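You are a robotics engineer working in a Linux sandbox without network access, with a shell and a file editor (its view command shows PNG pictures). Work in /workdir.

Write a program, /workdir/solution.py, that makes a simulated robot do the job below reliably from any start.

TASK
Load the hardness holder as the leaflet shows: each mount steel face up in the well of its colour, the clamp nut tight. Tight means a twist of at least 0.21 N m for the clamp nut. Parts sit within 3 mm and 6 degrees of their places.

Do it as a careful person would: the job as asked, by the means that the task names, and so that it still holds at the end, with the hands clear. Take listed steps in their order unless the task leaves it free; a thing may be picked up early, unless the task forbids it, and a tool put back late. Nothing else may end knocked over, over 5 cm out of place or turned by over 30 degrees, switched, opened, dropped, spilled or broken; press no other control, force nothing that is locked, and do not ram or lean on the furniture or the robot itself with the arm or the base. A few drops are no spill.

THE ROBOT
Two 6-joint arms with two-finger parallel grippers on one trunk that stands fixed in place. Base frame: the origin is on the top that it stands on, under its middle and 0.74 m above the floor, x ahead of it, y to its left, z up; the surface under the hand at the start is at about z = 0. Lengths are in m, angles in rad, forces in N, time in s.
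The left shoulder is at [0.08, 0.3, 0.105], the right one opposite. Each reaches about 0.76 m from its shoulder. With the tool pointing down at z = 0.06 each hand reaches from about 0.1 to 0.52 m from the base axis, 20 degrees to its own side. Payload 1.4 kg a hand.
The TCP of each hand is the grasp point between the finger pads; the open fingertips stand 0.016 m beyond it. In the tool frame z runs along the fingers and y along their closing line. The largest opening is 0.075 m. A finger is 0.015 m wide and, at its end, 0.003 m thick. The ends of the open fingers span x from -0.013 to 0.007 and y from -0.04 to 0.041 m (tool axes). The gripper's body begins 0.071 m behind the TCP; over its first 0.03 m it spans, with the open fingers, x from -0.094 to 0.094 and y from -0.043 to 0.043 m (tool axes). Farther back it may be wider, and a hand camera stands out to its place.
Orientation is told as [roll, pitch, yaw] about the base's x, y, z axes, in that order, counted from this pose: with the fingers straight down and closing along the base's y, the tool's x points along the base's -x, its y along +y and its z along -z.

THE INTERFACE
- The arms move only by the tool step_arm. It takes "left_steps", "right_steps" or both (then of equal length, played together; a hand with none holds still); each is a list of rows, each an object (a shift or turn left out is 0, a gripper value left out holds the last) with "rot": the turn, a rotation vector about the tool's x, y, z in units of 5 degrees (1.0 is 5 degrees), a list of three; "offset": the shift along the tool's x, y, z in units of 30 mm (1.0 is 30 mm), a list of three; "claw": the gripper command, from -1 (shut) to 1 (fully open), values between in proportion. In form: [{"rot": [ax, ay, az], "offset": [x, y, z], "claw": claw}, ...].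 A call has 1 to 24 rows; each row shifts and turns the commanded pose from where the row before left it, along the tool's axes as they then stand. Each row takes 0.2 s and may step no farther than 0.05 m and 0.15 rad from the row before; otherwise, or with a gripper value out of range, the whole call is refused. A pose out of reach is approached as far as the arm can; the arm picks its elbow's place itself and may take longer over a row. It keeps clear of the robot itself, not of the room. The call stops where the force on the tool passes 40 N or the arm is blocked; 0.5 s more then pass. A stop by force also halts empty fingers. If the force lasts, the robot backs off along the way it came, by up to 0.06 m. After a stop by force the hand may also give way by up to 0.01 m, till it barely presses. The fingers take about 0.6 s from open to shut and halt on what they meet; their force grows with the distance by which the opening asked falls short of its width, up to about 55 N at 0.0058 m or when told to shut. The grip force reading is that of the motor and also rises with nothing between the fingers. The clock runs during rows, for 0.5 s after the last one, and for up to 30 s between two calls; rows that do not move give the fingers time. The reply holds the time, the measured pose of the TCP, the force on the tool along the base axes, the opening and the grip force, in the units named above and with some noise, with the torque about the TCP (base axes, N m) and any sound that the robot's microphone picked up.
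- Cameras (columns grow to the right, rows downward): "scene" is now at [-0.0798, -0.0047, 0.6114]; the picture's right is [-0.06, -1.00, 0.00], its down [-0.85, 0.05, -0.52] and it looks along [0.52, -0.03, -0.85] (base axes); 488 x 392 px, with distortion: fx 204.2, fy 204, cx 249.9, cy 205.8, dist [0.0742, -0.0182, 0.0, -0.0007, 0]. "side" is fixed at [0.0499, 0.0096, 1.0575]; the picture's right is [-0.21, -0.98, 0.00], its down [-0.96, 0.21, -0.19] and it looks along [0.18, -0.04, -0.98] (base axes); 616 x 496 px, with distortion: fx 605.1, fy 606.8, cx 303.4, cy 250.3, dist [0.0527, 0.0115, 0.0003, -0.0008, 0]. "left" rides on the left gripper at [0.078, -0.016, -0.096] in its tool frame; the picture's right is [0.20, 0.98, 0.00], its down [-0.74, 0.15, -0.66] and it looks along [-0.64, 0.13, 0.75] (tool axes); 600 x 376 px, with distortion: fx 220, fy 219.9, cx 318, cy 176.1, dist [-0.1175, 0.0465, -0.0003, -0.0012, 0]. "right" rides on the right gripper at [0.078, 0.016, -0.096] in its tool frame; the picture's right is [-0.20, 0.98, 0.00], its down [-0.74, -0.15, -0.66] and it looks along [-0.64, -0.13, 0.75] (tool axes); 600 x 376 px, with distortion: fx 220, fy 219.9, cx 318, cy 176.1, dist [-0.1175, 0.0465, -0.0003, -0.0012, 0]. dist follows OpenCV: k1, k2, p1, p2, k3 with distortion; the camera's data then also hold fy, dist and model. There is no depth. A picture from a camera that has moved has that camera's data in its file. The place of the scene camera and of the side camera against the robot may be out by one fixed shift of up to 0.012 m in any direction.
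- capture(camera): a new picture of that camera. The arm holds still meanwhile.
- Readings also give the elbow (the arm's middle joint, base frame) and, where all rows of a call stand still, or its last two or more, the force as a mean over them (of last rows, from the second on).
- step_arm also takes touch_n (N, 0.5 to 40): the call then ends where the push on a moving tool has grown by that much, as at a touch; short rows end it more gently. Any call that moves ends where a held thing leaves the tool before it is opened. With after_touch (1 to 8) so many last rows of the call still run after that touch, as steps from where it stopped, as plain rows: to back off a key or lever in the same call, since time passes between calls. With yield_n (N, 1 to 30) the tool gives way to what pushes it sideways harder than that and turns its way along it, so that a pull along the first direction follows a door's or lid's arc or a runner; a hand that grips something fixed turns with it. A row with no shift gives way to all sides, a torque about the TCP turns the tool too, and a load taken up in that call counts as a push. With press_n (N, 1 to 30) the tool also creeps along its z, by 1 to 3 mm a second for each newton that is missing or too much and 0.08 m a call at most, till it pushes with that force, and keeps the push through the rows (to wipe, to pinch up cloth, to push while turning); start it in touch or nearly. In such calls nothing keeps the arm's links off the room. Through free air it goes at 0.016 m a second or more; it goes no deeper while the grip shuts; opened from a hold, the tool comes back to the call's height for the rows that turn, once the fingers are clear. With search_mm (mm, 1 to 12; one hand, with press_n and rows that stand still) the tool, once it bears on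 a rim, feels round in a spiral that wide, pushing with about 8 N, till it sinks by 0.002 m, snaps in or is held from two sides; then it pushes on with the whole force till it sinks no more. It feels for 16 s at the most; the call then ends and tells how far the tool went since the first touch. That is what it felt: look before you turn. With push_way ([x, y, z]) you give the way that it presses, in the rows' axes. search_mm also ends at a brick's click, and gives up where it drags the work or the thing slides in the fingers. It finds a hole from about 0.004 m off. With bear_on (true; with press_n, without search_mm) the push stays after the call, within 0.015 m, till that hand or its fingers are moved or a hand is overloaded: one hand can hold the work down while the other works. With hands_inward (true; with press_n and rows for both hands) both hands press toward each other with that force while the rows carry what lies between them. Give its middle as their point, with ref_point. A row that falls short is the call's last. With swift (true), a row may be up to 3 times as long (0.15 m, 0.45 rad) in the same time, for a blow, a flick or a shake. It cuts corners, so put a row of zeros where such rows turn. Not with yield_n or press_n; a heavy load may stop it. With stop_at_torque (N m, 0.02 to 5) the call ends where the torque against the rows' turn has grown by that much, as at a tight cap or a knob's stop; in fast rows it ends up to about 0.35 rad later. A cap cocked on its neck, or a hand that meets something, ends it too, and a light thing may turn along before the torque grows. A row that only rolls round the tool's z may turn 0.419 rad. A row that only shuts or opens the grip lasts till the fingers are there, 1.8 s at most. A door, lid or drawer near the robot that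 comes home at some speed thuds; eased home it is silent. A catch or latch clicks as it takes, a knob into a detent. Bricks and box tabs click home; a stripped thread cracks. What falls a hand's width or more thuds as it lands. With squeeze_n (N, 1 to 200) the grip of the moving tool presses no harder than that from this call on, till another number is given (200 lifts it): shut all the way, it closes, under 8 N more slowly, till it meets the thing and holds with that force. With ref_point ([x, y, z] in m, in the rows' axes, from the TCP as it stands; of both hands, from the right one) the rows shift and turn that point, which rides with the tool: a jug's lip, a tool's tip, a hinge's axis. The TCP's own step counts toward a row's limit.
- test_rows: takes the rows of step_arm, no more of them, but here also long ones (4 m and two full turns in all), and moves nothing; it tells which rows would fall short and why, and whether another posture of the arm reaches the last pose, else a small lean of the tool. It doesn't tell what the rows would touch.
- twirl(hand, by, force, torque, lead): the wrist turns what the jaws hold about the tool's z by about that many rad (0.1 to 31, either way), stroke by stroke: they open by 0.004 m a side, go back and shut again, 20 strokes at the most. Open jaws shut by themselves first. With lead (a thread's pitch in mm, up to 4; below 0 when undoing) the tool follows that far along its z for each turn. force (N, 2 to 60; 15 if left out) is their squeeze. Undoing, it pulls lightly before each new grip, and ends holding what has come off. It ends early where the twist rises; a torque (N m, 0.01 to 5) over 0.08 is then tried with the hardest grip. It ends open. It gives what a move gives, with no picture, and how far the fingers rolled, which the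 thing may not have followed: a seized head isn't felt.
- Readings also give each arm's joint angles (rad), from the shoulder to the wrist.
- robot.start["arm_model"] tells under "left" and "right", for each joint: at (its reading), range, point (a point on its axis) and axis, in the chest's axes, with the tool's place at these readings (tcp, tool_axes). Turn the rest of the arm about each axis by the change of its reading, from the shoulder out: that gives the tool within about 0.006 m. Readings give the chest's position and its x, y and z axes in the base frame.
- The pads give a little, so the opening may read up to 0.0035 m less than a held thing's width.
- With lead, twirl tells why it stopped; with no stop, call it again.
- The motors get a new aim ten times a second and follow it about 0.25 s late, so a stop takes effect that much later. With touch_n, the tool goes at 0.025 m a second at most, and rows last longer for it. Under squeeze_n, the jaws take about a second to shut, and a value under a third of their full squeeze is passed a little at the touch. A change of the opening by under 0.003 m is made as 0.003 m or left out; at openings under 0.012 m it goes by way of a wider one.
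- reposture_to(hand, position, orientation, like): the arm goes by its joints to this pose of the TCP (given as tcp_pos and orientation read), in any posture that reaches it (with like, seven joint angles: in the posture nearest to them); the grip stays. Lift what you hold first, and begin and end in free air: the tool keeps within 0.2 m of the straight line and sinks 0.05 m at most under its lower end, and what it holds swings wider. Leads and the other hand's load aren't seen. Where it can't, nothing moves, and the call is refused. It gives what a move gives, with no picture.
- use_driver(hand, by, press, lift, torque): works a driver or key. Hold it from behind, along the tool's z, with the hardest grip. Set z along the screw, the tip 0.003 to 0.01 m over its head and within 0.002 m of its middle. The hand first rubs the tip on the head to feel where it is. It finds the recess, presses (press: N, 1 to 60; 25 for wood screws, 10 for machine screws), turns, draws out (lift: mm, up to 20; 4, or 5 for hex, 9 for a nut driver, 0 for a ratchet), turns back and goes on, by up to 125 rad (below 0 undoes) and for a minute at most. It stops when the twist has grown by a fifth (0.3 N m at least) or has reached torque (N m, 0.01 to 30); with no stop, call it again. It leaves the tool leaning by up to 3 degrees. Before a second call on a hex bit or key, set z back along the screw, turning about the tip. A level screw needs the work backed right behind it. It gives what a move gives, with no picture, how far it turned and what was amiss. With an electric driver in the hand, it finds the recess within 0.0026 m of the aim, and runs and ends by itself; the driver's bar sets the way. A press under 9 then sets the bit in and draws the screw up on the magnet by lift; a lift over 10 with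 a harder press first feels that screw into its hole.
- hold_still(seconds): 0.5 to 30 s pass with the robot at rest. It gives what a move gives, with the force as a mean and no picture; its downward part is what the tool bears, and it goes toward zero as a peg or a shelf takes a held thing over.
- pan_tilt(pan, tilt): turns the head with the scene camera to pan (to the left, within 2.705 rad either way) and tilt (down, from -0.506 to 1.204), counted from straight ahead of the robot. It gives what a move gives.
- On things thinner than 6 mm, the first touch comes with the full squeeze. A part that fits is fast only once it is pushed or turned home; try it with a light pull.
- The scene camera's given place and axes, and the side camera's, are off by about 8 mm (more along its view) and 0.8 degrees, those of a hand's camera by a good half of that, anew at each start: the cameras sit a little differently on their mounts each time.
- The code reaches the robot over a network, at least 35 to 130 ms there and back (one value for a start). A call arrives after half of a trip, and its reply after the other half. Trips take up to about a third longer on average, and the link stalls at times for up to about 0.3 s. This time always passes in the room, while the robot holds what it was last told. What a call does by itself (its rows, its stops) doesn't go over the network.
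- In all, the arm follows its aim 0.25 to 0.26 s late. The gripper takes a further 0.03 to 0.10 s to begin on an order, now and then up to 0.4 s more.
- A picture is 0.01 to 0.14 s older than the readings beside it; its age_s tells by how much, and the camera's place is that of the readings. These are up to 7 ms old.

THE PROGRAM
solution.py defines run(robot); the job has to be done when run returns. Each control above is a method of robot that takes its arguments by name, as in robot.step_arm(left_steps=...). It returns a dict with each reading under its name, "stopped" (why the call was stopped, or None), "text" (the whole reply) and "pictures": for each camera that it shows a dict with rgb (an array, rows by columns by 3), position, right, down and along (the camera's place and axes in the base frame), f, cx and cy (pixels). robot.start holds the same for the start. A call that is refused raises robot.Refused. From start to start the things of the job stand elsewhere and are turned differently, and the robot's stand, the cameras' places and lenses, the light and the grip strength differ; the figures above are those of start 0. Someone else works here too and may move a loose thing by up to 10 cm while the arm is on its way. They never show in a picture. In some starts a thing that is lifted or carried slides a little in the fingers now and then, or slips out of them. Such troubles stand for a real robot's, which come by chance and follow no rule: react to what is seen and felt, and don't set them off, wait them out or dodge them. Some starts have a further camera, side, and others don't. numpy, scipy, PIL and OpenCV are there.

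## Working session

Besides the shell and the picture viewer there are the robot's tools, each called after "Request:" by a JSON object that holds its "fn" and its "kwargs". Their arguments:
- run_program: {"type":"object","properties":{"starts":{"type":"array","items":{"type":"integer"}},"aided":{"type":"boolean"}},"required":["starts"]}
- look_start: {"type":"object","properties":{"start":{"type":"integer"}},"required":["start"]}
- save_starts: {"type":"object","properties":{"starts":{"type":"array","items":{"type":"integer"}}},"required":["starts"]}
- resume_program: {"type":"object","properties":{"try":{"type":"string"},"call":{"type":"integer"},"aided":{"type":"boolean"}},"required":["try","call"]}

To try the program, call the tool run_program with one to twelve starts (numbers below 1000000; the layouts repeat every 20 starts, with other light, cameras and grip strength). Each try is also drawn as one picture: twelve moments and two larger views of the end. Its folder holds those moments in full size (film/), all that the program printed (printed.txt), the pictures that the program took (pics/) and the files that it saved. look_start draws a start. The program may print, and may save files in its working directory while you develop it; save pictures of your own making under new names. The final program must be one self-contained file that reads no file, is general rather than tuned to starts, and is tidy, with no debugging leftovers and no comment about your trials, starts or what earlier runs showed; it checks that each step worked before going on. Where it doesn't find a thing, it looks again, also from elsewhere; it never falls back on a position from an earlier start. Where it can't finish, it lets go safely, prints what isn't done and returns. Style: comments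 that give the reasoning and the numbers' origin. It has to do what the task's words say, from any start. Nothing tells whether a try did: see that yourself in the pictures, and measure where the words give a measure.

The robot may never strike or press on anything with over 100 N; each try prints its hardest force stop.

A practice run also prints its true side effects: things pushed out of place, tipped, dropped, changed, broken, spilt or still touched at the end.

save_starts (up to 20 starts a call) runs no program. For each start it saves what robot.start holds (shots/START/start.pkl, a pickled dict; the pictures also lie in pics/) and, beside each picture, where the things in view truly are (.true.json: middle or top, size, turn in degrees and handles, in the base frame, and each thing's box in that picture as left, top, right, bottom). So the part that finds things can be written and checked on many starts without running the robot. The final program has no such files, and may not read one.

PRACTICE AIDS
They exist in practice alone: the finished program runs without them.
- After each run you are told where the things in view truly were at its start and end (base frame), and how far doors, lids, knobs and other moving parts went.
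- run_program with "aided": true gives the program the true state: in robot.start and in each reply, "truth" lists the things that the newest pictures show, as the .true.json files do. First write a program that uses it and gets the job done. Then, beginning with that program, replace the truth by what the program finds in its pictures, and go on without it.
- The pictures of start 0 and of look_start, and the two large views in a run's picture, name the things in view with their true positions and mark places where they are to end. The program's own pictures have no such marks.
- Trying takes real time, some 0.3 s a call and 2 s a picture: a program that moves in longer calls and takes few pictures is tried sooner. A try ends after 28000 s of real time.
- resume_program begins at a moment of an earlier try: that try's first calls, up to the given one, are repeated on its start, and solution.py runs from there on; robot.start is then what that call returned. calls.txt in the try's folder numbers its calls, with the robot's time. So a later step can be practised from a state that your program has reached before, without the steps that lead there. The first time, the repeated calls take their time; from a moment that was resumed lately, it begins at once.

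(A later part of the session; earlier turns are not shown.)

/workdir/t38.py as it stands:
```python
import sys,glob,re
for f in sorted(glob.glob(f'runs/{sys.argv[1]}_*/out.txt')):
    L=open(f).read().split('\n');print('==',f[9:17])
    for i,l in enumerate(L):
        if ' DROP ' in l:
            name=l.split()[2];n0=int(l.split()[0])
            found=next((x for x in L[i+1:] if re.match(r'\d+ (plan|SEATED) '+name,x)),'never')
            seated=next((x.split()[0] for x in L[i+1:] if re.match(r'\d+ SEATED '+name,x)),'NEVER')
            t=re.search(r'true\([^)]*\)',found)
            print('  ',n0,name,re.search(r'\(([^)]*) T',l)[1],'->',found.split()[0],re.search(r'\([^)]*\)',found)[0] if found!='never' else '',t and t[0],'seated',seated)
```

Request:
{"fn": "run_program", "kwargs": {"starts": [120,121,125,127,128,129,134,137], "aided": true}}

```text
start 120: the program ran to its end; ended at 1320 s after 829 calls; force stops 0; side effects: none; picture: runs/022_start120/film.png
truly, at the start (base frame, m): polished mount middle [0.421, -0.131, 0.02], turned 106.0 degrees; polished mount middle [0.219, -0.259, 0.02], turned 145.0 degrees; polished mount middle [0.157, -0.147, 0.01], turned -159.0 degrees; polished mount middle [0.202, -0.32, 0.02], turned 124.0 degrees; polished mount middle [0.286, 0.025, 0.02], turned 101.0 degrees; polished mount middle [0.197, 0.249, 0.01], turned 99.0 degrees; guide pin middle [0.321, 0.213, 0.027], turned 22.0 degrees; guide pin middle [0.178, -0.067, 0.017], turned -10.0 degrees; window cover middle [0.355, -0.305, 0.02], turned -90.0 degrees; clamp washer middle [0.23, 0.165, 0.02], turned -90.0 degrees; clamp nut middle [0.333, 0.169, 0.018], turned -64.0 degrees; blue t-shirt middle [0.312, 0.372, 0.043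], its own corners (two of the hem, then the upper outer ends) [[0.32, 0.278, 0.003], [0.294, 0.382, 0.002], [0.442, 0.292, 0.012], [0.253, 0.303, 0.001]], the middle of its top edge [0.344, 0.482, 0.005], 12% lying open; grey kit board middle [0.315, -0.1, 0.011], turned -90.0 degrees; holder base middle [0.28, -0.1, 0.045], turned -90.0 degrees; hardness holder leaflet middle [0.571, -0.051, 0.133], turned -90.0 degrees; yellow duster middle [0.267, -0.589, 0.018], its own corners [[0.304, -0.517, 0.001], [0.345, -0.631, 0.001], [0.293, -0.664, 0.016], [0.185, -0.599, 0.001]], 23% lying open
truly, at the end (base frame, m): polished mount middle [0.28, -0.153, 0.032], turned -90.0 degrees; polished mount middle [0.327, -0.127, 0.032], turned -91.0 degrees; polished mount middle [0.327, -0.073, 0.032], turned -89.0 degrees; polished mount middle [0.28, -0.046, 0.032], turned -92.0 degrees; polished mount middle [0.233, -0.073, 0.032], turned -89.0 degrees; polished mount middle [0.233, -0.127, 0.032], turned -90.0 degrees; guide pin middle [0.214, -0.1, 0.039], turned -82.0 degrees; guide pin middle [0.346, -0.1, 0.039], turned 111.0 degrees; window cover middle [0.28, -0.101, 0.052], turned 90.0 degrees; clamp washer middle [0.28, -0.1, 0.064], turned -100.0 degrees; clamp nut middle [0.28, -0.1, 0.074], turned -90.0 degrees; blue t-shirt middle [0.312, 0.372, 0.043], its own corners (two of the hem, then the upper outer ends) [[0.32, 0.278, 0.003], [0.294, 0.382, 0.002], [0.442, 0.292, 0.012], [0.253, 0.303, 0.001]], the middle of its top edge [0.344, 0.482, 0.005], 12% lying open; yellow duster middle [0.267, -0.589, 0.018], its own corners [[0.304, -0.517, 0.001], [0.345, -0.631, 0.001], [0.293, -0.664, 0.016], [0.185, -0.599, 0.001]], 23% lying open; holder base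 middle [0.28, -0.1, 0.045], turned -90.0 degrees; grey kit board middle [0.315, -0.1, 0.011], turned -90.0 degrees
The holder is loaded and tight.
calls 829 clock 1320.3 real 2185

start 121: the program ran to its end; ended at 1316 s after 817 calls; force stops 0; side effects: none; picture: runs/022_start121/film.png
truly, at the start (base frame, m): polished mount middle [0.42, 0.12, 0.02], turned -92.0 degrees; polished mount middle [0.406, -0.109, 0.02], turned 147.0 degrees; polished mount middle [0.303, 0.126, 0.02], turned 96.0 degrees; polished mount middle [0.15, -0.326, 0.01], turned -62.0 degrees; polished mount middle [0.156, -0.061, 0.01], turned 89.0 degrees; polished mount middle [0.229, 0.103, 0.02], turned -44.0 degrees; guide pin middle [0.198, 0.216, 0.027], turned 175.0 degrees; guide pin middle [0.168, 0.226, 0.017], turned 124.0 degrees; window cover middle [0.314, -0.395, 0.02], turned -126.0 degrees; clamp washer middle [0.23, 0.165, 0.02], turned -90.0 degrees; clamp nut middle [0.364, 0.178, 0.018], turned 95.0 degrees; blue t-shirt middle [0.312, 0.372, 0.044], its own corners (two of the hem, then the upper outer ends) [[0.32, 0.278, 0.003], [0.294, 0.382, 0.002], [0.441, 0.291, 0.012], [0.253, 0.303, 0.001]], the middle of its top edge [0.344, 0.482, 0.005], 12% lying open; hardness holder leaflet middle [0.581, -0.14, 0.133], turned -89.0 degrees; grey kit board middle [0.315, -0.1, 0.011], turned -90.0 degrees; holder base middle [0.28, -0.1, 0.045], turned -90.0 degrees; yellow duster middle [0.267, -0.589, 0.018], its own corners [[0.304, -0.517, 0.001], [0.345, -0.631, 0.001], [0.293, -0.664, 0.016], [0.185, -0.599, 0.001]], 23% lying open
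truly, at the end (base frame, m): polished mount middle [0.28, -0.153, 0.032], turned -85.0 degrees; polished mount middle [0.327, -0.127, 0.032], turned -91.0 degrees; polished mount middle [0.327, -0.073, 0.032], turned -91.0 degrees; polished mount middle [0.28, -0.046, 0.032], turned -92.0 degrees; polished mount middle [0.234, -0.073, 0.032], turned -90.0 degrees; polished mount middle [0.233, -0.127, 0.032], turned -90.0 degrees; guide pin middle [0.214, -0.1, 0.039], turned 33.0 degrees; guide pin middle [0.346, -0.1, 0.039], turned -86.0 degrees; window cover middle [0.281, -0.1, 0.052], turned 90.0 degrees; clamp washer middle [0.28, -0.101, 0.064], turned 172.0 degrees; clamp nut middle [0.28, -0.1, 0.074], turned 22.0 degrees; blue t-shirt middle [0.312, 0.372, 0.044], its own corners (two of the hem, then the upper outer ends) [[0.32, 0.278, 0.003], [0.294, 0.382, 0.002], [0.441, 0.291, 0.012], [0.253, 0.303, 0.001]], the middle of its top edge [0.344, 0.482, 0.005], 12% lying open; yellow duster middle [0.267, -0.589, 0.018], its own corners [[0.304, -0.517, 0.001], [0.345, -0.631, 0.001], [0.293, -0.664, 0.016], [0.185, -0.599, 0.001]], 23% lying open; holder base middle [0.28, -0.1, 0.045], turned -90.0 degrees; grey kit board middle [0.315, -0.1, 0.011], turned -90.0 degrees; hardness holder leaflet middle [0.581, -0.14, 0.133], turned -89.0 degrees
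The holder is loaded and tight.
calls 817 clock 1316.5 real 2027

start 125: the program ran to its end; ended at 401 s after 266 calls; force stops 0; side effects: none; picture: runs/022_start125/film.png
truly, at the start (base frame, m): polished mount middle [0.282, 0.224, 0.02], turned 28.0 degrees; polished mount middle [0.174, -0.377, 0.01], turned 147.0 degrees; polished mount middle [0.231, 0.113, 0.02], turned 95.0 degrees; polished mount middle [0.404, -0.109, 0.02], turned 78.0 degrees; polished mount middle [0.178, 0.22, 0.015], turned -100.0 degrees; polished mount middle [0.359, 0.242, 0.015], turned -16.0 degrees; guide pin middle [0.233, 0.204, 0.027], turned 49.0 degrees; guide pin middle [0.283, 0.054, 0.027], turned 13.0 degrees; window cover middle [0.355, -0.305, 0.02], turned -90.0 degrees; clamp washer middle [0.23, 0.165, 0.02], turned -90.0 degrees; clamp nut middle [0.329, 0.04, 0.018], turned -94.0 degrees; blue t-shirt middle [0.312, 0.372, 0.044], its own corners (two of the hem, then the upper outer ends) [[0.32, 0.278, 0.003], [0.294, 0.382, 0.002], [0.441, 0.291, 0.012], [0.253, 0.303, 0.001]], the middle of its top edge [0.344, 0.482, 0.005], 12% lying open; hardness holder leaflet middle [0.571, -0.149, 0.133], turned -92.0 degrees; grey kit board middle [0.315, -0.1, 0.011], turned -90.0 degrees; holder base middle [0.28, -0.1, 0.045], turned -90.0 degrees; yellow duster middle [0.267, -0.589, 0.018], its own corners [[0.304, -0.517, 0.001], [0.345, -0.631, 0.001], [0.293, -0.664, 0.016], [0.185, -0.599, 0.001]], 23% lying open
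truly, at the end (base frame, m): polished mount middle [0.28, -0.155, 0.032], turned -89.0 degrees; polished mount middle [0.327, -0.127, 0.032], turned -91.0 degrees; polished mount middle [0.327, -0.073, 0.032], turned -91.0 degrees; polished mount middle [0.28, -0.046, 0.032], turned -90.0 degrees; polished mount middle [0.267, -0.128, 0.045], turned 118.0 degrees; polished mount middle [0.233, -0.127, 0.032], turned -90.0 degrees; guide pin middle [0.233, 0.204, 0.027], turned 49.0 degrees; guide pin middle [0.283, 0.054, 0.027], turned 13.0 degrees; window cover middle [0.355, -0.305, 0.02], turned -90.0 degrees; clamp washer middle [0.23, 0.165, 0.02], turned -90.0 degrees; clamp nut middle [0.329, 0.04, 0.018], turned -94.0 degrees; blue t-shirt middle [0.312, 0.372, 0.044], its own corners (two of the hem, then the upper outer ends) [[0.32, 0.278, 0.003], [0.294, 0.382, 0.002], [0.441, 0.291, 0.012], [0.253, 0.303, 0.001]], the middle of its top edge [0.344, 0.482, 0.005], 12% lying open; yellow duster middle [0.267, -0.589, 0.018], its own corners [[0.304, -0.517, 0.001], [0.345, -0.631, 0.001], [0.293, -0.664, 0.016], [0.185, -0.599, 0.001]], 23% lying open; holder base middle [0.28, -0.1, 0.045], turned -90.0 degrees; hardness holder leaflet middle [0.571, -0.149, 0.133], turned -92.0 degrees; grey kit board middle [0.315, -0.1, 0.011], turned -90.0 degrees
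Stopped: there is no way to take the yellow mount.
Not done: the yellow mount is not in its place; the first guide pin is not in its place; the second guide pin is not in its place; the window cover is not in its place; the washer is not in its place; the clamp nut is not in its place; the clamp nut is not tight.
calls 266 clock 400.5 real 680

start 127: the program ran to its end; ended at 4736 s after 2412 calls; force stops 0; side effects: none; picture: runs/022_start127/film.png
truly, at the start (base frame, m): polished mount middle [0.367, 0.191, 0.02], turned -41.0 degrees; polished mount middle [0.213, -0.229, 0.02], turned -28.0 degrees; polished mount middle [0.293, 0.243, 0.015], turned 32.0 degrees; polished mount middle [0.193, -0.342, 0.02], turned -13.0 degrees; polished mount middle [0.159, 0.207, 0.01], turned -62.0 degrees; polished mount middle [0.404, -0.16, 0.02], turned 155.0 degrees; guide pin middle [0.304, 0.096, 0.027], turned 117.0 degrees; guide pin middle [0.23, 0.063, 0.027], turned -117.0 degrees; window cover middle [0.348, -0.323, 0.02], turned -84.0 degrees; clamp washer middle [0.23, 0.165, 0.02], turned -90.0 degrees; clamp nut middle [0.161, -0.021, 0.008], turned -72.0 degrees; blue t-shirt middle [0.312, 0.372, 0.044], its own corners (two of the hem, then the upper outer ends) [[0.32, 0.278, 0.003], [0.294, 0.382, 0.002], [0.441, 0.291, 0.012], [0.253, 0.303, 0.001]], the middle of its top edge [0.344, 0.482, 0.005], 12% lying open; grey kit board middle [0.315, -0.1, 0.011], turned -90.0 degrees; holder base middle [0.28, -0.1, 0.045], turned -90.0 degrees; hardness holder leaflet middle [0.582, -0.058, 0.133], turned -92.0 degrees; yellow duster middle [0.267, -0.589, 0.018], its own corners [[0.304, -0.517, 0.001], [0.345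, -0.631, 0.001], [0.293, -0.664, 0.016], [0.185, -0.599, 0.001]], 23% lying open
truly, at the end (base frame, m): polished mount middle [0.28, -0.154, 0.032], turned -90.0 degrees; polished mount middle [0.326, -0.127, 0.032], turned -92.0 degrees; polished mount middle [0.327, -0.073, 0.032], turned -90.0 degrees; polished mount middle [0.28, -0.046, 0.032], turned -90.0 degrees; polished mount middle [0.233, -0.073, 0.032], turned -91.0 degrees; polished mount middle [0.233, -0.127, 0.032], turned -89.0 degrees; guide pin middle [0.345, -0.102, 0.04], turned 81.0 degrees; guide pin middle [0.214, -0.098, 0.04], turned 103.0 degrees; window cover middle [0.279, -0.1, 0.052], turned 87.0 degrees; clamp washer middle [0.279, -0.1, 0.064], turned 102.0 degrees; clamp nut middle [0.279, -0.1, 0.074], turned 32.0 degrees; holder base middle [0.28, -0.1, 0.045], turned -90.0 degrees; grey kit board middle [0.315, -0.1, 0.011], turned -90.0 degrees; yellow duster middle [0.267, -0.589, 0.018], its own corners [[0.304, -0.517, 0.001], [0.345, -0.631, 0.001], [0.293, -0.664, 0.016], [0.185, -0.599, 0.001]], 23% lying open; hardness holder leaflet middle [0.582, -0.058, 0.133], turned -92.0 degrees; blue t-shirt middle [0.312, 0.372, 0.043], its own corners (two of the hem, then the upper outer ends) [[0.32, 0.278, 0.003], [0.294, 0.382, 0.002], [0.442, 0.292, 0.012], [0.253, 0.303, 0.001]], the middle of its top edge [0.344, 0.482, 0.005], 12% lying open
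      ~~~~~^^^^^^
  File "solution.py", line 695, in look
    view = View(self.robot.capture(camera=self.hand)['pictures'][self.hand])
                ~~~~~~~~~~~~~~~~~~^^^^^^^^^^^^^^^^^^
  File "solution.py", line 2370, in call
    if time.time() - s.t0 > 6000: raise RuntimeError('dev time limit')
                                  ^^^^^^^^^^^^^^^^^^^^^^^^^^^^^^^^^^^^
RuntimeError: dev time limit

calls 2412 clock 4736.1 real 6000

start 128: the program ran to its end; ended at 2047 s after 1055 calls; force stops 0; side effects: none; picture: runs/022_start128/film.png
truly, at the start (base frame, m): polished mount middle [0.246, 0.246, 0.014], turned -148.0 degrees; polished mount middle [0.244, -0.257, 0.02], turned 156.0 degrees; polished mount middle [0.339, 0.218, 0.02], turned 165.0 degrees; polished mount middle [0.23, -0.363, 0.02], turned 83.0 degrees; polished mount middle [0.166, 0.197, 0.01], turned -4.0 degrees; polished mount middle [0.294, 0.046, 0.02], turned 88.0 degrees; guide pin middle [0.297, 0.242, 0.017], turned -86.0 degrees; guide pin middle [0.173, -0.11, 0.017], turned 100.0 degrees; window cover middle [0.355, -0.305, 0.02], turned -90.0 degrees; clamp washer middle [0.23, 0.165, 0.02], turned -90.0 degrees; clamp nut middle [0.335, 0.145, 0.018], turned 51.0 degrees; blue t-shirt middle [0.312, 0.372, 0.044], its own corners (two of the hem, then the upper outer ends) [[0.32, 0.278, 0.003], [0.294, 0.382, 0.002], [0.441, 0.291, 0.012], [0.253, 0.303, 0.001]], the middle of its top edge [0.344, 0.482, 0.005], 12% lying open; grey kit board middle [0.315, -0.1, 0.011], turned -90.0 degrees; holder base middle [0.28, -0.1, 0.045], turned -90.0 degrees; hardness holder leaflet middle [0.596, -0.05, 0.133], turned -90.0 degrees; yellow duster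 middle [0.267, -0.589, 0.018], its own corners [[0.304, -0.517, 0.001], [0.345, -0.631, 0.001], [0.293, -0.664, 0.016], [0.185, -0.599, 0.001]], 23% lying open
truly, at the end (base frame, m): polished mount middle [0.28, -0.154, 0.032], turned -90.0 degrees; polished mount middle [0.326, -0.127, 0.032], turned -91.0 degrees; polished mount middle [0.326, -0.073, 0.032], turned -90.0 degrees; polished mount middle [0.28, -0.046, 0.032], turned -91.0 degrees; polished mount middle [0.234, -0.073, 0.032], turned -93.0 degrees; polished mount middle [0.233, -0.127, 0.032], turned -91.0 degrees; guide pin middle [0.214, -0.1, 0.039], turned -145.0 degrees; guide pin middle [0.49, -0.139, 0.006], turned 0.0 degrees; window cover middle [0.355, -0.305, 0.02], turned -90.0 degrees; clamp washer middle [0.23, 0.165, 0.02], turned -90.0 degrees; clamp nut middle [0.335, 0.145, 0.018], turned 51.0 degrees; blue t-shirt middle [0.312, 0.372, 0.044], its own corners (two of the hem, then the upper outer ends) [[0.32, 0.278, 0.003], [0.294, 0.382, 0.002], [0.441, 0.291, 0.012], [0.253, 0.303, 0.001]], the middle of its top edge [0.344, 0.482, 0.005], 12% lying open; yellow duster middle [0.267, -0.589, 0.018], its own corners [[0.304, -0.517, 0.001], [0.345, -0.631, 0.001], [0.293, -0.664, 0.016], [0.185, -0.599, 0.001]], 23% lying open; holder base middle [0.28, -0.1, 0.045], turned -90.0 degrees; grey kit board middle [0.315, -0.1, 0.011], turned -90.0 degrees
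Stopped: there is no way to take the first guide pin.
Not done: the first guide pin is not in its place; the window cover is not in its place; the washer is not in its place; the clamp nut is not in its place; the clamp nut is not tight.
calls 1055 clock 2046.6 real 2451

start 129: the program ran to its end; ended at 961 s after 608 calls; force stops 0; side effects: none; picture: runs/022_start129/film.png
truly, at the start (base frame, m): polished mount middle [0.412, 0.13, 0.02], turned 4.0 degrees; polished mount middle [0.206, -0.294, 0.02], turned 162.0 degrees; polished mount middle [0.316, 0.315, 0.02], turned 81.0 degrees; polished mount middle [0.146, -0.069, 0.01], turned 34.0 degrees; polished mount middle [0.134, 0.079, 0.01], turned -100.0 degrees; polished mount middle [0.268, 0.311, 0.02], turned 91.0 degrees; guide pin middle [0.171, 0.0, 0.017], turned -140.0 degrees; guide pin middle [0.421, 0.039, 0.027], turned 170.0 degrees; window cover middle [0.345, -0.287, 0.02], turned 96.0 degrees; clamp washer middle [0.23, 0.265, 0.02], turned -90.0 degrees; clamp nut middle [0.408, 0.273, 0.018], turned -52.0 degrees; blue t-shirt middle [0.312, 0.472, 0.044], its own corners (two of the hem, then the upper outer ends) [[0.32, 0.378, 0.003], [0.294, 0.482, 0.002], [0.441, 0.391, 0.012], [0.253, 0.403, 0.001]], the middle of its top edge [0.344, 0.582, 0.005], 12% lying open; yellow duster middle [0.267, -0.489, 0.018], its own corners [[0.304, -0.417, 0.001], [0.345, -0.531, 0.001], [0.293, -0.564, 0.016], [0.185, -0.499, 0.001]], 23% lying open; grey kit board middle [0.315, 0.0, 0.011], turned -90.0 degrees; hardness holder leaflet middle [0.586, 0.021, 0.133], turned -93.0 degrees; holder base middle [0.28, 0.0, 0.045], turned -90.0 degrees
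truly, at the end (base frame, m): polished mount middle [0.28, -0.053, 0.032], turned -89.0 degrees; polished mount middle [0.327, -0.027, 0.032], turned -90.0 degrees; polished mount middle [0.327, 0.027, 0.032], turned -90.0 degrees; polished mount middle [0.28, 0.054, 0.032], turned -87.0 degrees; polished mount middle [0.233, 0.027, 0.032], turned -90.0 degrees; polished mount middle [0.233, -0.027, 0.032], turned -88.0 degrees; guide pin middle [0.214, 0.0, 0.039], turned -139.0 degrees; guide pin middle [0.346, 0.0, 0.039], turned 157.0 degrees; window cover middle [0.28, 0.0, 0.052], turned -90.0 degrees; clamp washer middle [0.281, 0.0, 0.064], turned 149.0 degrees; clamp nut middle [0.28, 0.0, 0.074], turned -82.0 degrees; blue t-shirt middle [0.312, 0.472, 0.044], its own corners (two of the hem, then the upper outer ends) [[0.32, 0.378, 0.003], [0.294, 0.482, 0.002], [0.441, 0.391, 0.012], [0.253, 0.403, 0.001]], the middle of its top edge [0.344, 0.582, 0.005], 12% lying open; yellow duster middle [0.267, -0.489, 0.018], its own corners [[0.304, -0.417, 0.001], [0.345, -0.531, 0.001], [0.293, -0.564, 0.016], [0.185, -0.499, 0.001]], 23% lying open
The holder is loaded and tight.
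calls 608 clock 960.8 real 1700

start 134: the program ran to its end; ended at 454 s after 328 calls; force stops 0; side effects: none; picture: runs/022_start134/film.png
truly, at the start (base frame, m): polished mount middle [0.402, 0.213, 0.02], turned 165.0 degrees; polished mount middle [0.153, 0.062, 0.01], turned -63.0 degrees; polished mount middle [0.33, 0.127, 0.02], turned -92.0 degrees; polished mount middle [0.136, -0.242, 0.01], turned 27.0 degrees; polished mount middle [0.399, -0.094, 0.02], turned 21.0 degrees; polished mount middle [0.227, 0.14, 0.02], turned -80.0 degrees; guide pin middle [0.259, 0.307, 0.027], turned -117.0 degrees; guide pin middle [0.329, 0.21, 0.027], turned 59.0 degrees; window cover middle [0.282, -0.293, 0.02], turned 146.0 degrees; clamp washer middle [0.23, 0.265, 0.02], turned -90.0 degrees; clamp nut middle [0.39, 0.158, 0.018], turned -60.0 degrees; blue t-shirt middle [0.312, 0.472, 0.044], its own corners (two of the hem, then the upper outer ends) [[0.32, 0.378, 0.003], [0.294, 0.482, 0.002], [0.441, 0.391, 0.012], [0.253, 0.403, 0.001]], the middle of its top edge [0.344, 0.582, 0.005], 12% lying open; yellow duster middle [0.267, -0.489, 0.018], its own corners [[0.304, -0.417, 0.001], [0.345, -0.531, 0.001], [0.293, -0.564, 0.016], [0.185, -0.499, 0.001]], 23% lying open; grey kit board middle [0.315, 0.0, 0.011], turned -90.0 degrees; holder base middle [0.28, 0.0, 0.045], turned -90.0 degrees; hardness holder leaflet middle [0.594, -0.022, 0.133], turned -90.0 degrees
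truly, at the end (base frame, m): polished mount middle [0.28, -0.055, 0.032], turned -89.0 degrees; polished mount middle [0.327, -0.027, 0.032], turned -90.0 degrees; polished mount middle [0.327, 0.027, 0.032], turned -90.0 degrees; polished mount middle [0.28, 0.054, 0.032], turned -91.0 degrees; polished mount middle [0.233, 0.027, 0.032], turned -90.0 degrees; polished mount middle [0.234, -0.027, 0.032], turned -91.0 degrees; guide pin middle [0.229, 0.002, 0.036], turned 89.0 degrees; guide pin middle [0.346, 0.0, 0.039], turned -1.0 degrees; window cover middle [0.282, -0.293, 0.02], turned 146.0 degrees; clamp washer middle [0.23, 0.265, 0.02], turned -90.0 degrees; clamp nut middle [0.39, 0.158, 0.018], turned -60.0 degrees; blue t-shirt middle [0.312, 0.472, 0.044], its own corners (two of the hem, then the upper outer ends) [[0.32, 0.378, 0.003], [0.294, 0.482, 0.002], [0.441, 0.391, 0.012], [0.253, 0.403, 0.001]], the middle of its top edge [0.344, 0.582, 0.005], 12% lying open; yellow duster middle [0.267, -0.489, 0.018], its own corners [[0.304, -0.417, 0.001], [0.345, -0.531, 0.001], [0.293, -0.564, 0.016], [0.185, -0.499, 0.001]], 23% lying open
Stopped: there is no way to take the second guide pin.
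Not done: the second guide pin is not in its place; the window cover is not in its place; the washer is not in its place; the clamp nut is not in its place; the clamp nut is not tight.
calls 328 clock 454.4 real 736

start 137: the program ran to its end; ended at 1316 s after 867 calls; force stops 0; side effects: none; picture: runs/022_start137/film.png
truly, at the start (base frame, m): polished mount middle [0.408, 0.226, 0.02], turned 104.0 degrees; polished mount middle [0.168, -0.247, 0.01], turned -38.0 degrees; polished mount middle [0.285, 0.2, 0.02], turned 159.0 degrees; polished mount middle [0.16, 0.038, 0.01], turned -118.0 degrees; polished mount middle [0.405, 0.165, 0.02], turned -106.0 degrees; polished mount middle [0.173, 0.283, 0.01], turned -156.0 degrees; guide pin middle [0.234, 0.321, 0.027], turned -179.0 degrees; guide pin middle [0.218, 0.143, 0.027], turned 81.0 degrees; window cover middle [0.326, -0.283, 0.02], turned -128.0 degrees; clamp washer middle [0.23, 0.265, 0.02], turned -90.0 degrees; clamp nut middle [0.368, 0.321, 0.018], turned 27.0 degrees; blue t-shirt middle [0.312, 0.472, 0.044], its own corners (two of the hem, then the upper outer ends) [[0.32, 0.378, 0.003], [0.294, 0.482, 0.002], [0.441, 0.391, 0.012], [0.253, 0.403, 0.001]], the middle of its top edge [0.344, 0.582, 0.005], 12% lying open; yellow duster middle [0.267, -0.489, 0.018], its own corners [[0.304, -0.417, 0.001], [0.345, -0.531, 0.001], [0.293, -0.564, 0.016], [0.185, -0.499, 0.001]], 23% lying open; hardness holder leaflet middle [0.593, -0.048, 0.133], turned -90.0 degrees; grey kit board middle [0.315, 0.0, 0.011], turned -90.0 degrees; holder base middle [0.28, 0.0, 0.045], turned -90.0 degrees
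truly, at the end (base frame, m): polished mount middle [0.28, -0.053, 0.032], turned -92.0 degrees; polished mount middle [0.327, -0.027, 0.032], turned -92.0 degrees; polished mount middle [0.327, 0.027, 0.032], turned -90.0 degrees; polished mount middle [0.281, 0.054, 0.032], turned -91.0 degrees; polished mount middle [0.233, 0.028, 0.032], turned -90.0 degrees; polished mount middle [0.234, -0.027, 0.032], turned -89.0 degrees; guide pin middle [0.214, 0.0, 0.039], turned -36.0 degrees; guide pin middle [0.346, 0.0, 0.039], turned 34.0 degrees; window cover middle [0.281, 0.0, 0.052], turned 90.0 degrees; clamp washer middle [0.28, 0.001, 0.064], turned 124.0 degrees; clamp nut middle [0.28, 0.0, 0.074], turned -55.0 degrees; blue t-shirt middle [0.312, 0.472, 0.044], its own corners (two of the hem, then the upper outer ends) [[0.32, 0.378, 0.003], [0.294, 0.482, 0.002], [0.441, 0.391, 0.012], [0.253, 0.403, 0.001]], the middle of its top edge [0.344, 0.582, 0.005], 12% lying open; yellow duster middle [0.267, -0.489, 0.018], its own corners [[0.304, -0.417, 0.001], [0.345, -0.531, 0.001], [0.293, -0.564, 0.016], [0.185, -0.499, 0.001]], 23% lying open
The holder is loaded and tight.
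calls 867 clock 1316.5 real 2176
```

```bash
cd /workdir; python3 t38.py 022; for s in 125 134; do echo == $s; grep "DROP\|plan\|INTERR\|GAVE\|STUCK\|cross\|Stopped" runs/022_start$s/out.txt | tail -12 | cut -c1-170; done
```

```text
== start120
   389 second 41.5 314.3 56.0 -> 426 (44.0 191.3 27.0 T0 y-68) true(48 181 16 T90 y112) seated 570
   587 window 74.4 -206.6 46.1 -> 600 (42.8 -96.1 40.2 T15 y10) true(43 -96 41 T16 y10) seated 642
   690 clamp 52.9 270.1 18.5 -> 697 (52.7 270.1 18.0 T0 y0) true(52 270 18 T0 y27) seated 722
== start121
   352 second -65.8 0.9 54.5 -> 361 (-65.6 -0.2 39.0 T0 y0) true(-66 0 39 T0 y77) seated 391
   453 window 33.4 -295.5 45.2 -> 467 (27.9 -70.1 53.3 T27 y-3) true(28 -70 54 T27 y175) seated 509
   531 washer 2.9 -3.2 90.2 -> 536 (-0.0 0.8 64.1 T0 y0) true(0 1 64 T0 y-96) seated 536
   549 clamp 82.0 279.7 42.9 -> 614 (37.9 116.7 27.5 T90 y4) true(39 117 27 T90 y-91) seated 714
== start125
   163 yellow -103.7 318.6 37.0 -> 170 (-13.0 -28.5 45.0 T90 y-121) true(-13 -28 45 T90 y-152) seated NEVER
== start127
   144 blue -84.4 -242.6 49.3 -> 165 (7.9 -167.0 23.7 T23 y140) true(9 -167 24 T159 y-96) seated 607
   392 window 67.9 -223.3 20.6 -> 399 (70.0 -225.9 19.9 T0 y7) true(70 -226 20 T0 y7) seated 700
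   740 clamp -119.7 80.4 38.8 -> 753 (-44.2 24.4 55.1 T0 y0) true(-44 24 53 T14 y-65) seated NEVER
== start128
   286 first -106.4 -10.3 48.2 -> 601 (-45.4 17.9 58.9 T0 y0) true(210 -39 6 T90 y90) seated NEVER
== start129
   336 window 64.0 -290.4 43.4 -> 349 (28.5 -67.1 53.9 T27 y-0) true(29 -67 55 T27 y178) seated 380
== start134
   317 second -17.5 307.6 56.5 -> 327 (-51.1 1.7 36.0 T90 y-1) true(-51 2 36 T90 y179) seated NEVER
== start137
   52 green 44.3 24.3 53.4 -> 61 (46.9 26.9 32.0 T0 y-2) true(47 27 32 T0 y-3) seated 99
   336 second -42.0 321.6 57.4 -> 349 (-41.8 36.3 47.0 T0 y0) true(-45 34 59 T0 y134) seated 553
   572 window 45.3 -283.5 48.1 -> 585 (7.2 -10.4 84.8 T31 y1) true(8 -10 84 T32 y-4) seated 623
   641 washer -2.9 -2.7 94.7 -> 654 (-25.0 -25.1 48.8 T0 y0) true(-25 -26 49 T180 y-146) seated 695
== 125
170 plan yellow (-13.0 -28.5 45.0 T90 y-121) q3.4 seen true(-13 -28 45 T90 y-152) none
170 GAVE UP there is no way to take the yellow mount
170 plan red (-106.1 -277.5 10.0 T0 y-123) q3.5 seen true(-106 -277 10 T0 y-123) right cost 1.1 yaw 15 pitch 0 FINAL [ 46.8 -27.   32. ] T0
185 INTERRUPTED the part does not go in
194 plan red (-55.4 -289.1 20.0 T0 y131) q5.0 seen true(-55 -288 20 T0 y131) right cost 0.0 yaw 270 pitch 0 FINAL [ 46.8 -27.   32. ] T0
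220 plan white (75.8 341.7 15.9 T29 y71) q3.8 seen true(79 342 15 T26 y74) left cost 5.0 yaw 252 pitch 16 FINAL [-46.8 -27.   32. ] T0
246   STUCK
263 plan yellow (-12.3 -28.6 45.1 T90 y-124) q2.7 seen true(-13 -28 45 T90 y-152) none
263 GAVE UP there is no way to take the yellow mount
265 plan yellow (-12.8 -28.5 45.0 T90 y-124) q2.5 seen true(-13 -28 45 T90 y-152) none
265 GAVE UP there is no way to take the yellow mount
Stopped: there is no way to take the yellow mount.
== 134
277 plan first (48.7 210.5 27.0 T0 y0) q5.3  true(49 210 27 T0 y149) left cost 0.8 yaw 0 pitch -16 FINAL [66.  0. 39.] T0
306 plan second (-21.2 306.6 27.0 T0 y0) q4.3  true(-21 307 27 T0 y-27) left cost 0.1 yaw 15 pitch 0 FINAL [-66.   0.  39.] T0
317 DROP second (-17.5 307.6 56.5 T1 y0) q1.0  true(-18 307 57 T1 y-27) row 24 of 27
319 INTERRUPTED a part has slipped out of the fingers
327 cross (array([-51.1,   1.7,  36. ]), np.float64(0.5022872788061967))
327 plan second (-51.1 1.7 36.0 T90 y-1) q1.0 inferred true(-51 2 36 T90 y179) none
327 GAVE UP there is no way to take the second guide pin
327 plan second (-51.1 1.7 36.0 T90 y-1) q1.0 inferred true(-51 2 36 T90 y179) none
327 GAVE UP there is no way to take the second guide pin
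327 plan second (-51.1 1.7 36.0 T90 y-1) q1.0 inferred true(-51 2 36 T90 y179) none
327 GAVE UP there is no way to take the second guide pin
Stopped: there is no way to take the second guide pin.
```

```bash
cd /workdir && for s in 127; do echo == $s; grep "DROP\|plan\|INTERR\|GAVE\|STUCK\|Stopped\|SEATED \(first\|second\|window\|washer\|clamp\)" runs/022_start$s/out.txt | awk '$1>380' | cut -c1-150 | head -70; done
```

```text
== 127
383 plan window (67.5 -224.2 19.9 T0 y6) q4.3  true(68 -223 20 T0 y6) right cost 2.5 yaw 321 pitch 0 relay [ -20.  -200.    20.4] T0
392 DROP window (67.9 -223.3 20.6 T0 y6) q1.0  true(68 -224 20 T0 y6) row 4 of 5
393 INTERRUPTED a part has slipped out of the fingers
399 plan window (70.0 -225.9 19.9 T0 y7) q3.2 inferred true(70 -226 20 T0 y7) right cost 2.5 yaw 52 pitch 0 relay [  15.  -230.    20.2] T0
420 plan yellow (-121.8 307.0 10.0 T0 y28) q3.7 seen true(-121 307 10 T0 y28) left cost 2.7 yaw 15 pitch -8 FINAL [-46.8  27.   32. ] T0
455 plan green (13.0 343.9 15.7 T28 y123) q4.1 seen true(13 344 15 T24 y121) left cost 5.5 yaw 89 pitch -16 relay [-20.  130.   24.5] T20
474 plan green (-22.9 133.6 20.0 T0 y20) q5.2 seen true(-22 134 20 T0 y20) right cost 0.0 yaw 150 pitch 0 FINAL [46.8 27.  32. ] T0
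512 plan blue (49.7 -110.4 20.0 T180 y0) q4.5 inferred true(50 -110 20 T180 y-143) right cost 19.9 yaw 270 pitch 32 relay [120.   10.   27.4] T108
536 plan blue (117.0 1.4 25.0 T90 y146) q4.3 seen true(117 2 25 T90 y91) left cost 6.9 yaw 271 pitch -32 relay [ 15.  130.   24.1] T18
564 plan blue (15.4 133.5 20.0 T0 y-53) q5.6 seen true(15 134 20 T0 y-52) right cost 0.0 yaw 315 pitch 0 FINAL [ 0. 54. 32.] T0
568 INTERRUPTED the part is not where it was
578 plan blue (-35.5 202.1 20.0 T0 y-49) q4.6 seen true(-36 202 20 T0 y-49) right cost 0.2 yaw 60 pitch -8 FINAL [ 0. 54. 32.] T0
613 plan first (24.4 196.9 27.0 T0 y0) q5.3  true(24 196 27 T0 y-153) right cost 0.7 yaw 165 pitch 8 FINAL [66.  0. 39.] T0
640 SEATED first (66.2 -0.2 38.9 T0 y-30) q1.0  true(66 0 39 T0 y176)
640 plan second (-51.7 163.0 26.9 T0 y0) q5.9  true(-50 163 27 T0 y-27) right cost 0.0 yaw 165 pitch 0 FINAL [-66.   0.  39.] T0
665 SEATED second (-66.4 -0.2 38.9 T0 y-135) q1.0  true(-66 0 39 T0 y-162)
671 SEATED first (65.6 -0.1 38.8 T0 y-30) q1.0  true(66 0 39 T0 y176)
671 SEATED second (-65.7 0.4 38.9 T0 y-135) q1.0  true(-66 0 39 T0 y-162)
671 plan window (83.2 -263.2 19.9 T1 y14) q5.2 inferred true(84 -263 20 T0 y-166) right cost 0.0 yaw 329 pitch 0 FINAL [ 0.  0. 52.] T0
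700 SEATED window (0.1 -0.5 52.2 T0 y0) q1.0 inferred true(0 0 52 T0 y-180)
700 plan washer (-50.6 265.1 20.0 T0 y0) q4.3  true(-50 265 20 T0 y0) right cost 0.8 yaw 315 pitch 8 FINAL [ 0.  0. 64.] T0
728 SEATED washer (0.1 -0.1 64.0 T0 y-165) q1.0  true(0 -1 64 T0 y-165)
728 plan clamp (-119.5 79.8 8.0 T0 y0) q3.2  true(-119 79 8 T0 y18) right cost 0.2 yaw 150 pitch -8 FINAL [ 0.  0. 83.] T0
740 DROP clamp (-119.7 80.4 38.8 T0 y0) q1.0  true(-119 80 39 T0 y16) row 13 of 22
741 INTERRUPTED a part has slipped out of the fingers
753 plan clamp (-44.2 24.4 55.1 T0 y0) q1.0 inferred true(-44 24 53 T14 y-65) right cost 0.2 yaw 15 pitch -8 FINAL [ 0.  0. 83.] T0
780 plan clamp (43.2 -231.0 18.0 T0 y-100) q2.6 inferred true(44 -229 18 T180 y169) right cost 0.2 yaw 347 pitch -8 FINAL [ 0.  0. 83.] T0
784 INTERRUPTED the part is not where it was
786 plan clamp (44.1 -228.6 18.0 T0 y-100) q4.7 inferred true(44 -229 18 T180 y169) right cost 0.2 yaw 452 pitch -8 FINAL [ 0.  0. 83.] T0
1419 GAVE UP the clamp nut would not go to its place
1824 GAVE UP the clamp nut was not found
```

```bash
cd /workdir && ls && cat build.sh && wc -l src/*.py
```

```text
__pycache__
build.sh
dev_22.py
dev_res.py
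devlog.py
drop.py
ds.py
e10.py
e11.py
e2.py
e3.py
e4.py
e5.py
e6.py
e7.py
e8.py
e9.py
empty.py
explib.py
fing0.py
fing1.py
geo1.py
geo10.py
geo2.py
geo3.py
geo4.py
geo5.py
geo6.py
geo7.py
geo8.py
geo9.py
kin.py
kin0.py
lib.py
mk22.py
mock.py
mont.py
p1.py
p10.py
p11.py
p12.py
p13.py
p14.py
p15.py
p16.py
p17.py
p18.py
p19.py
p2.py
p3.py
p4.py
p5.py
p6.py
p7.py
p8.py
p9.py
pics
replay.py
rerun.py
res.py
runs
sh.py
shots
show.py
solution.py
src
src_v1
src_v2
src_v3
src_v4
st.py
start0
t1.py
t10.py
t11.py
t12.py
t13.py
t14.py
t15.py
t16.py
t17.py
t18.py
t19.py
t2.py
t20.py
t21.py
t22.py
t23.py
t24.py
t25.py
t26.py
t27.py
t28.py
t29.py
t3.py
t30.py
t31.py
t32.py
t33.py
t34.py
t35.py
t36.py
t37.py
t38.py
t39.py
t4.py
t40.py
t41.py
t42.py
t43.py
t44.py
t5.py
t6.py
t7.py
t8.py
t9.py
v
vis0.py
vs.py
#!/bin/bash
# build.sh [dev file]: joins src into solution.py; with no dev file, the clean program
cd /workdir; cat src/[a-w]_*.py > lib.py
if [ -n "$1" ]; then cat lib.py devlog.py $1 > solution.py; else grep -v '#D$' lib.py > solution.py; fi; python3 -m py_compile solution.py
   135 src/a_geom.py
   133 src/b_vision.py
   252 src/c_world.py
   422 src/d_arm.py
   172 src/e_track.py
   310 src/f_find.py
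   259 src/g_plan.py
   662 src/h_job.py
    11 src/w_run.py
  2356 total
```

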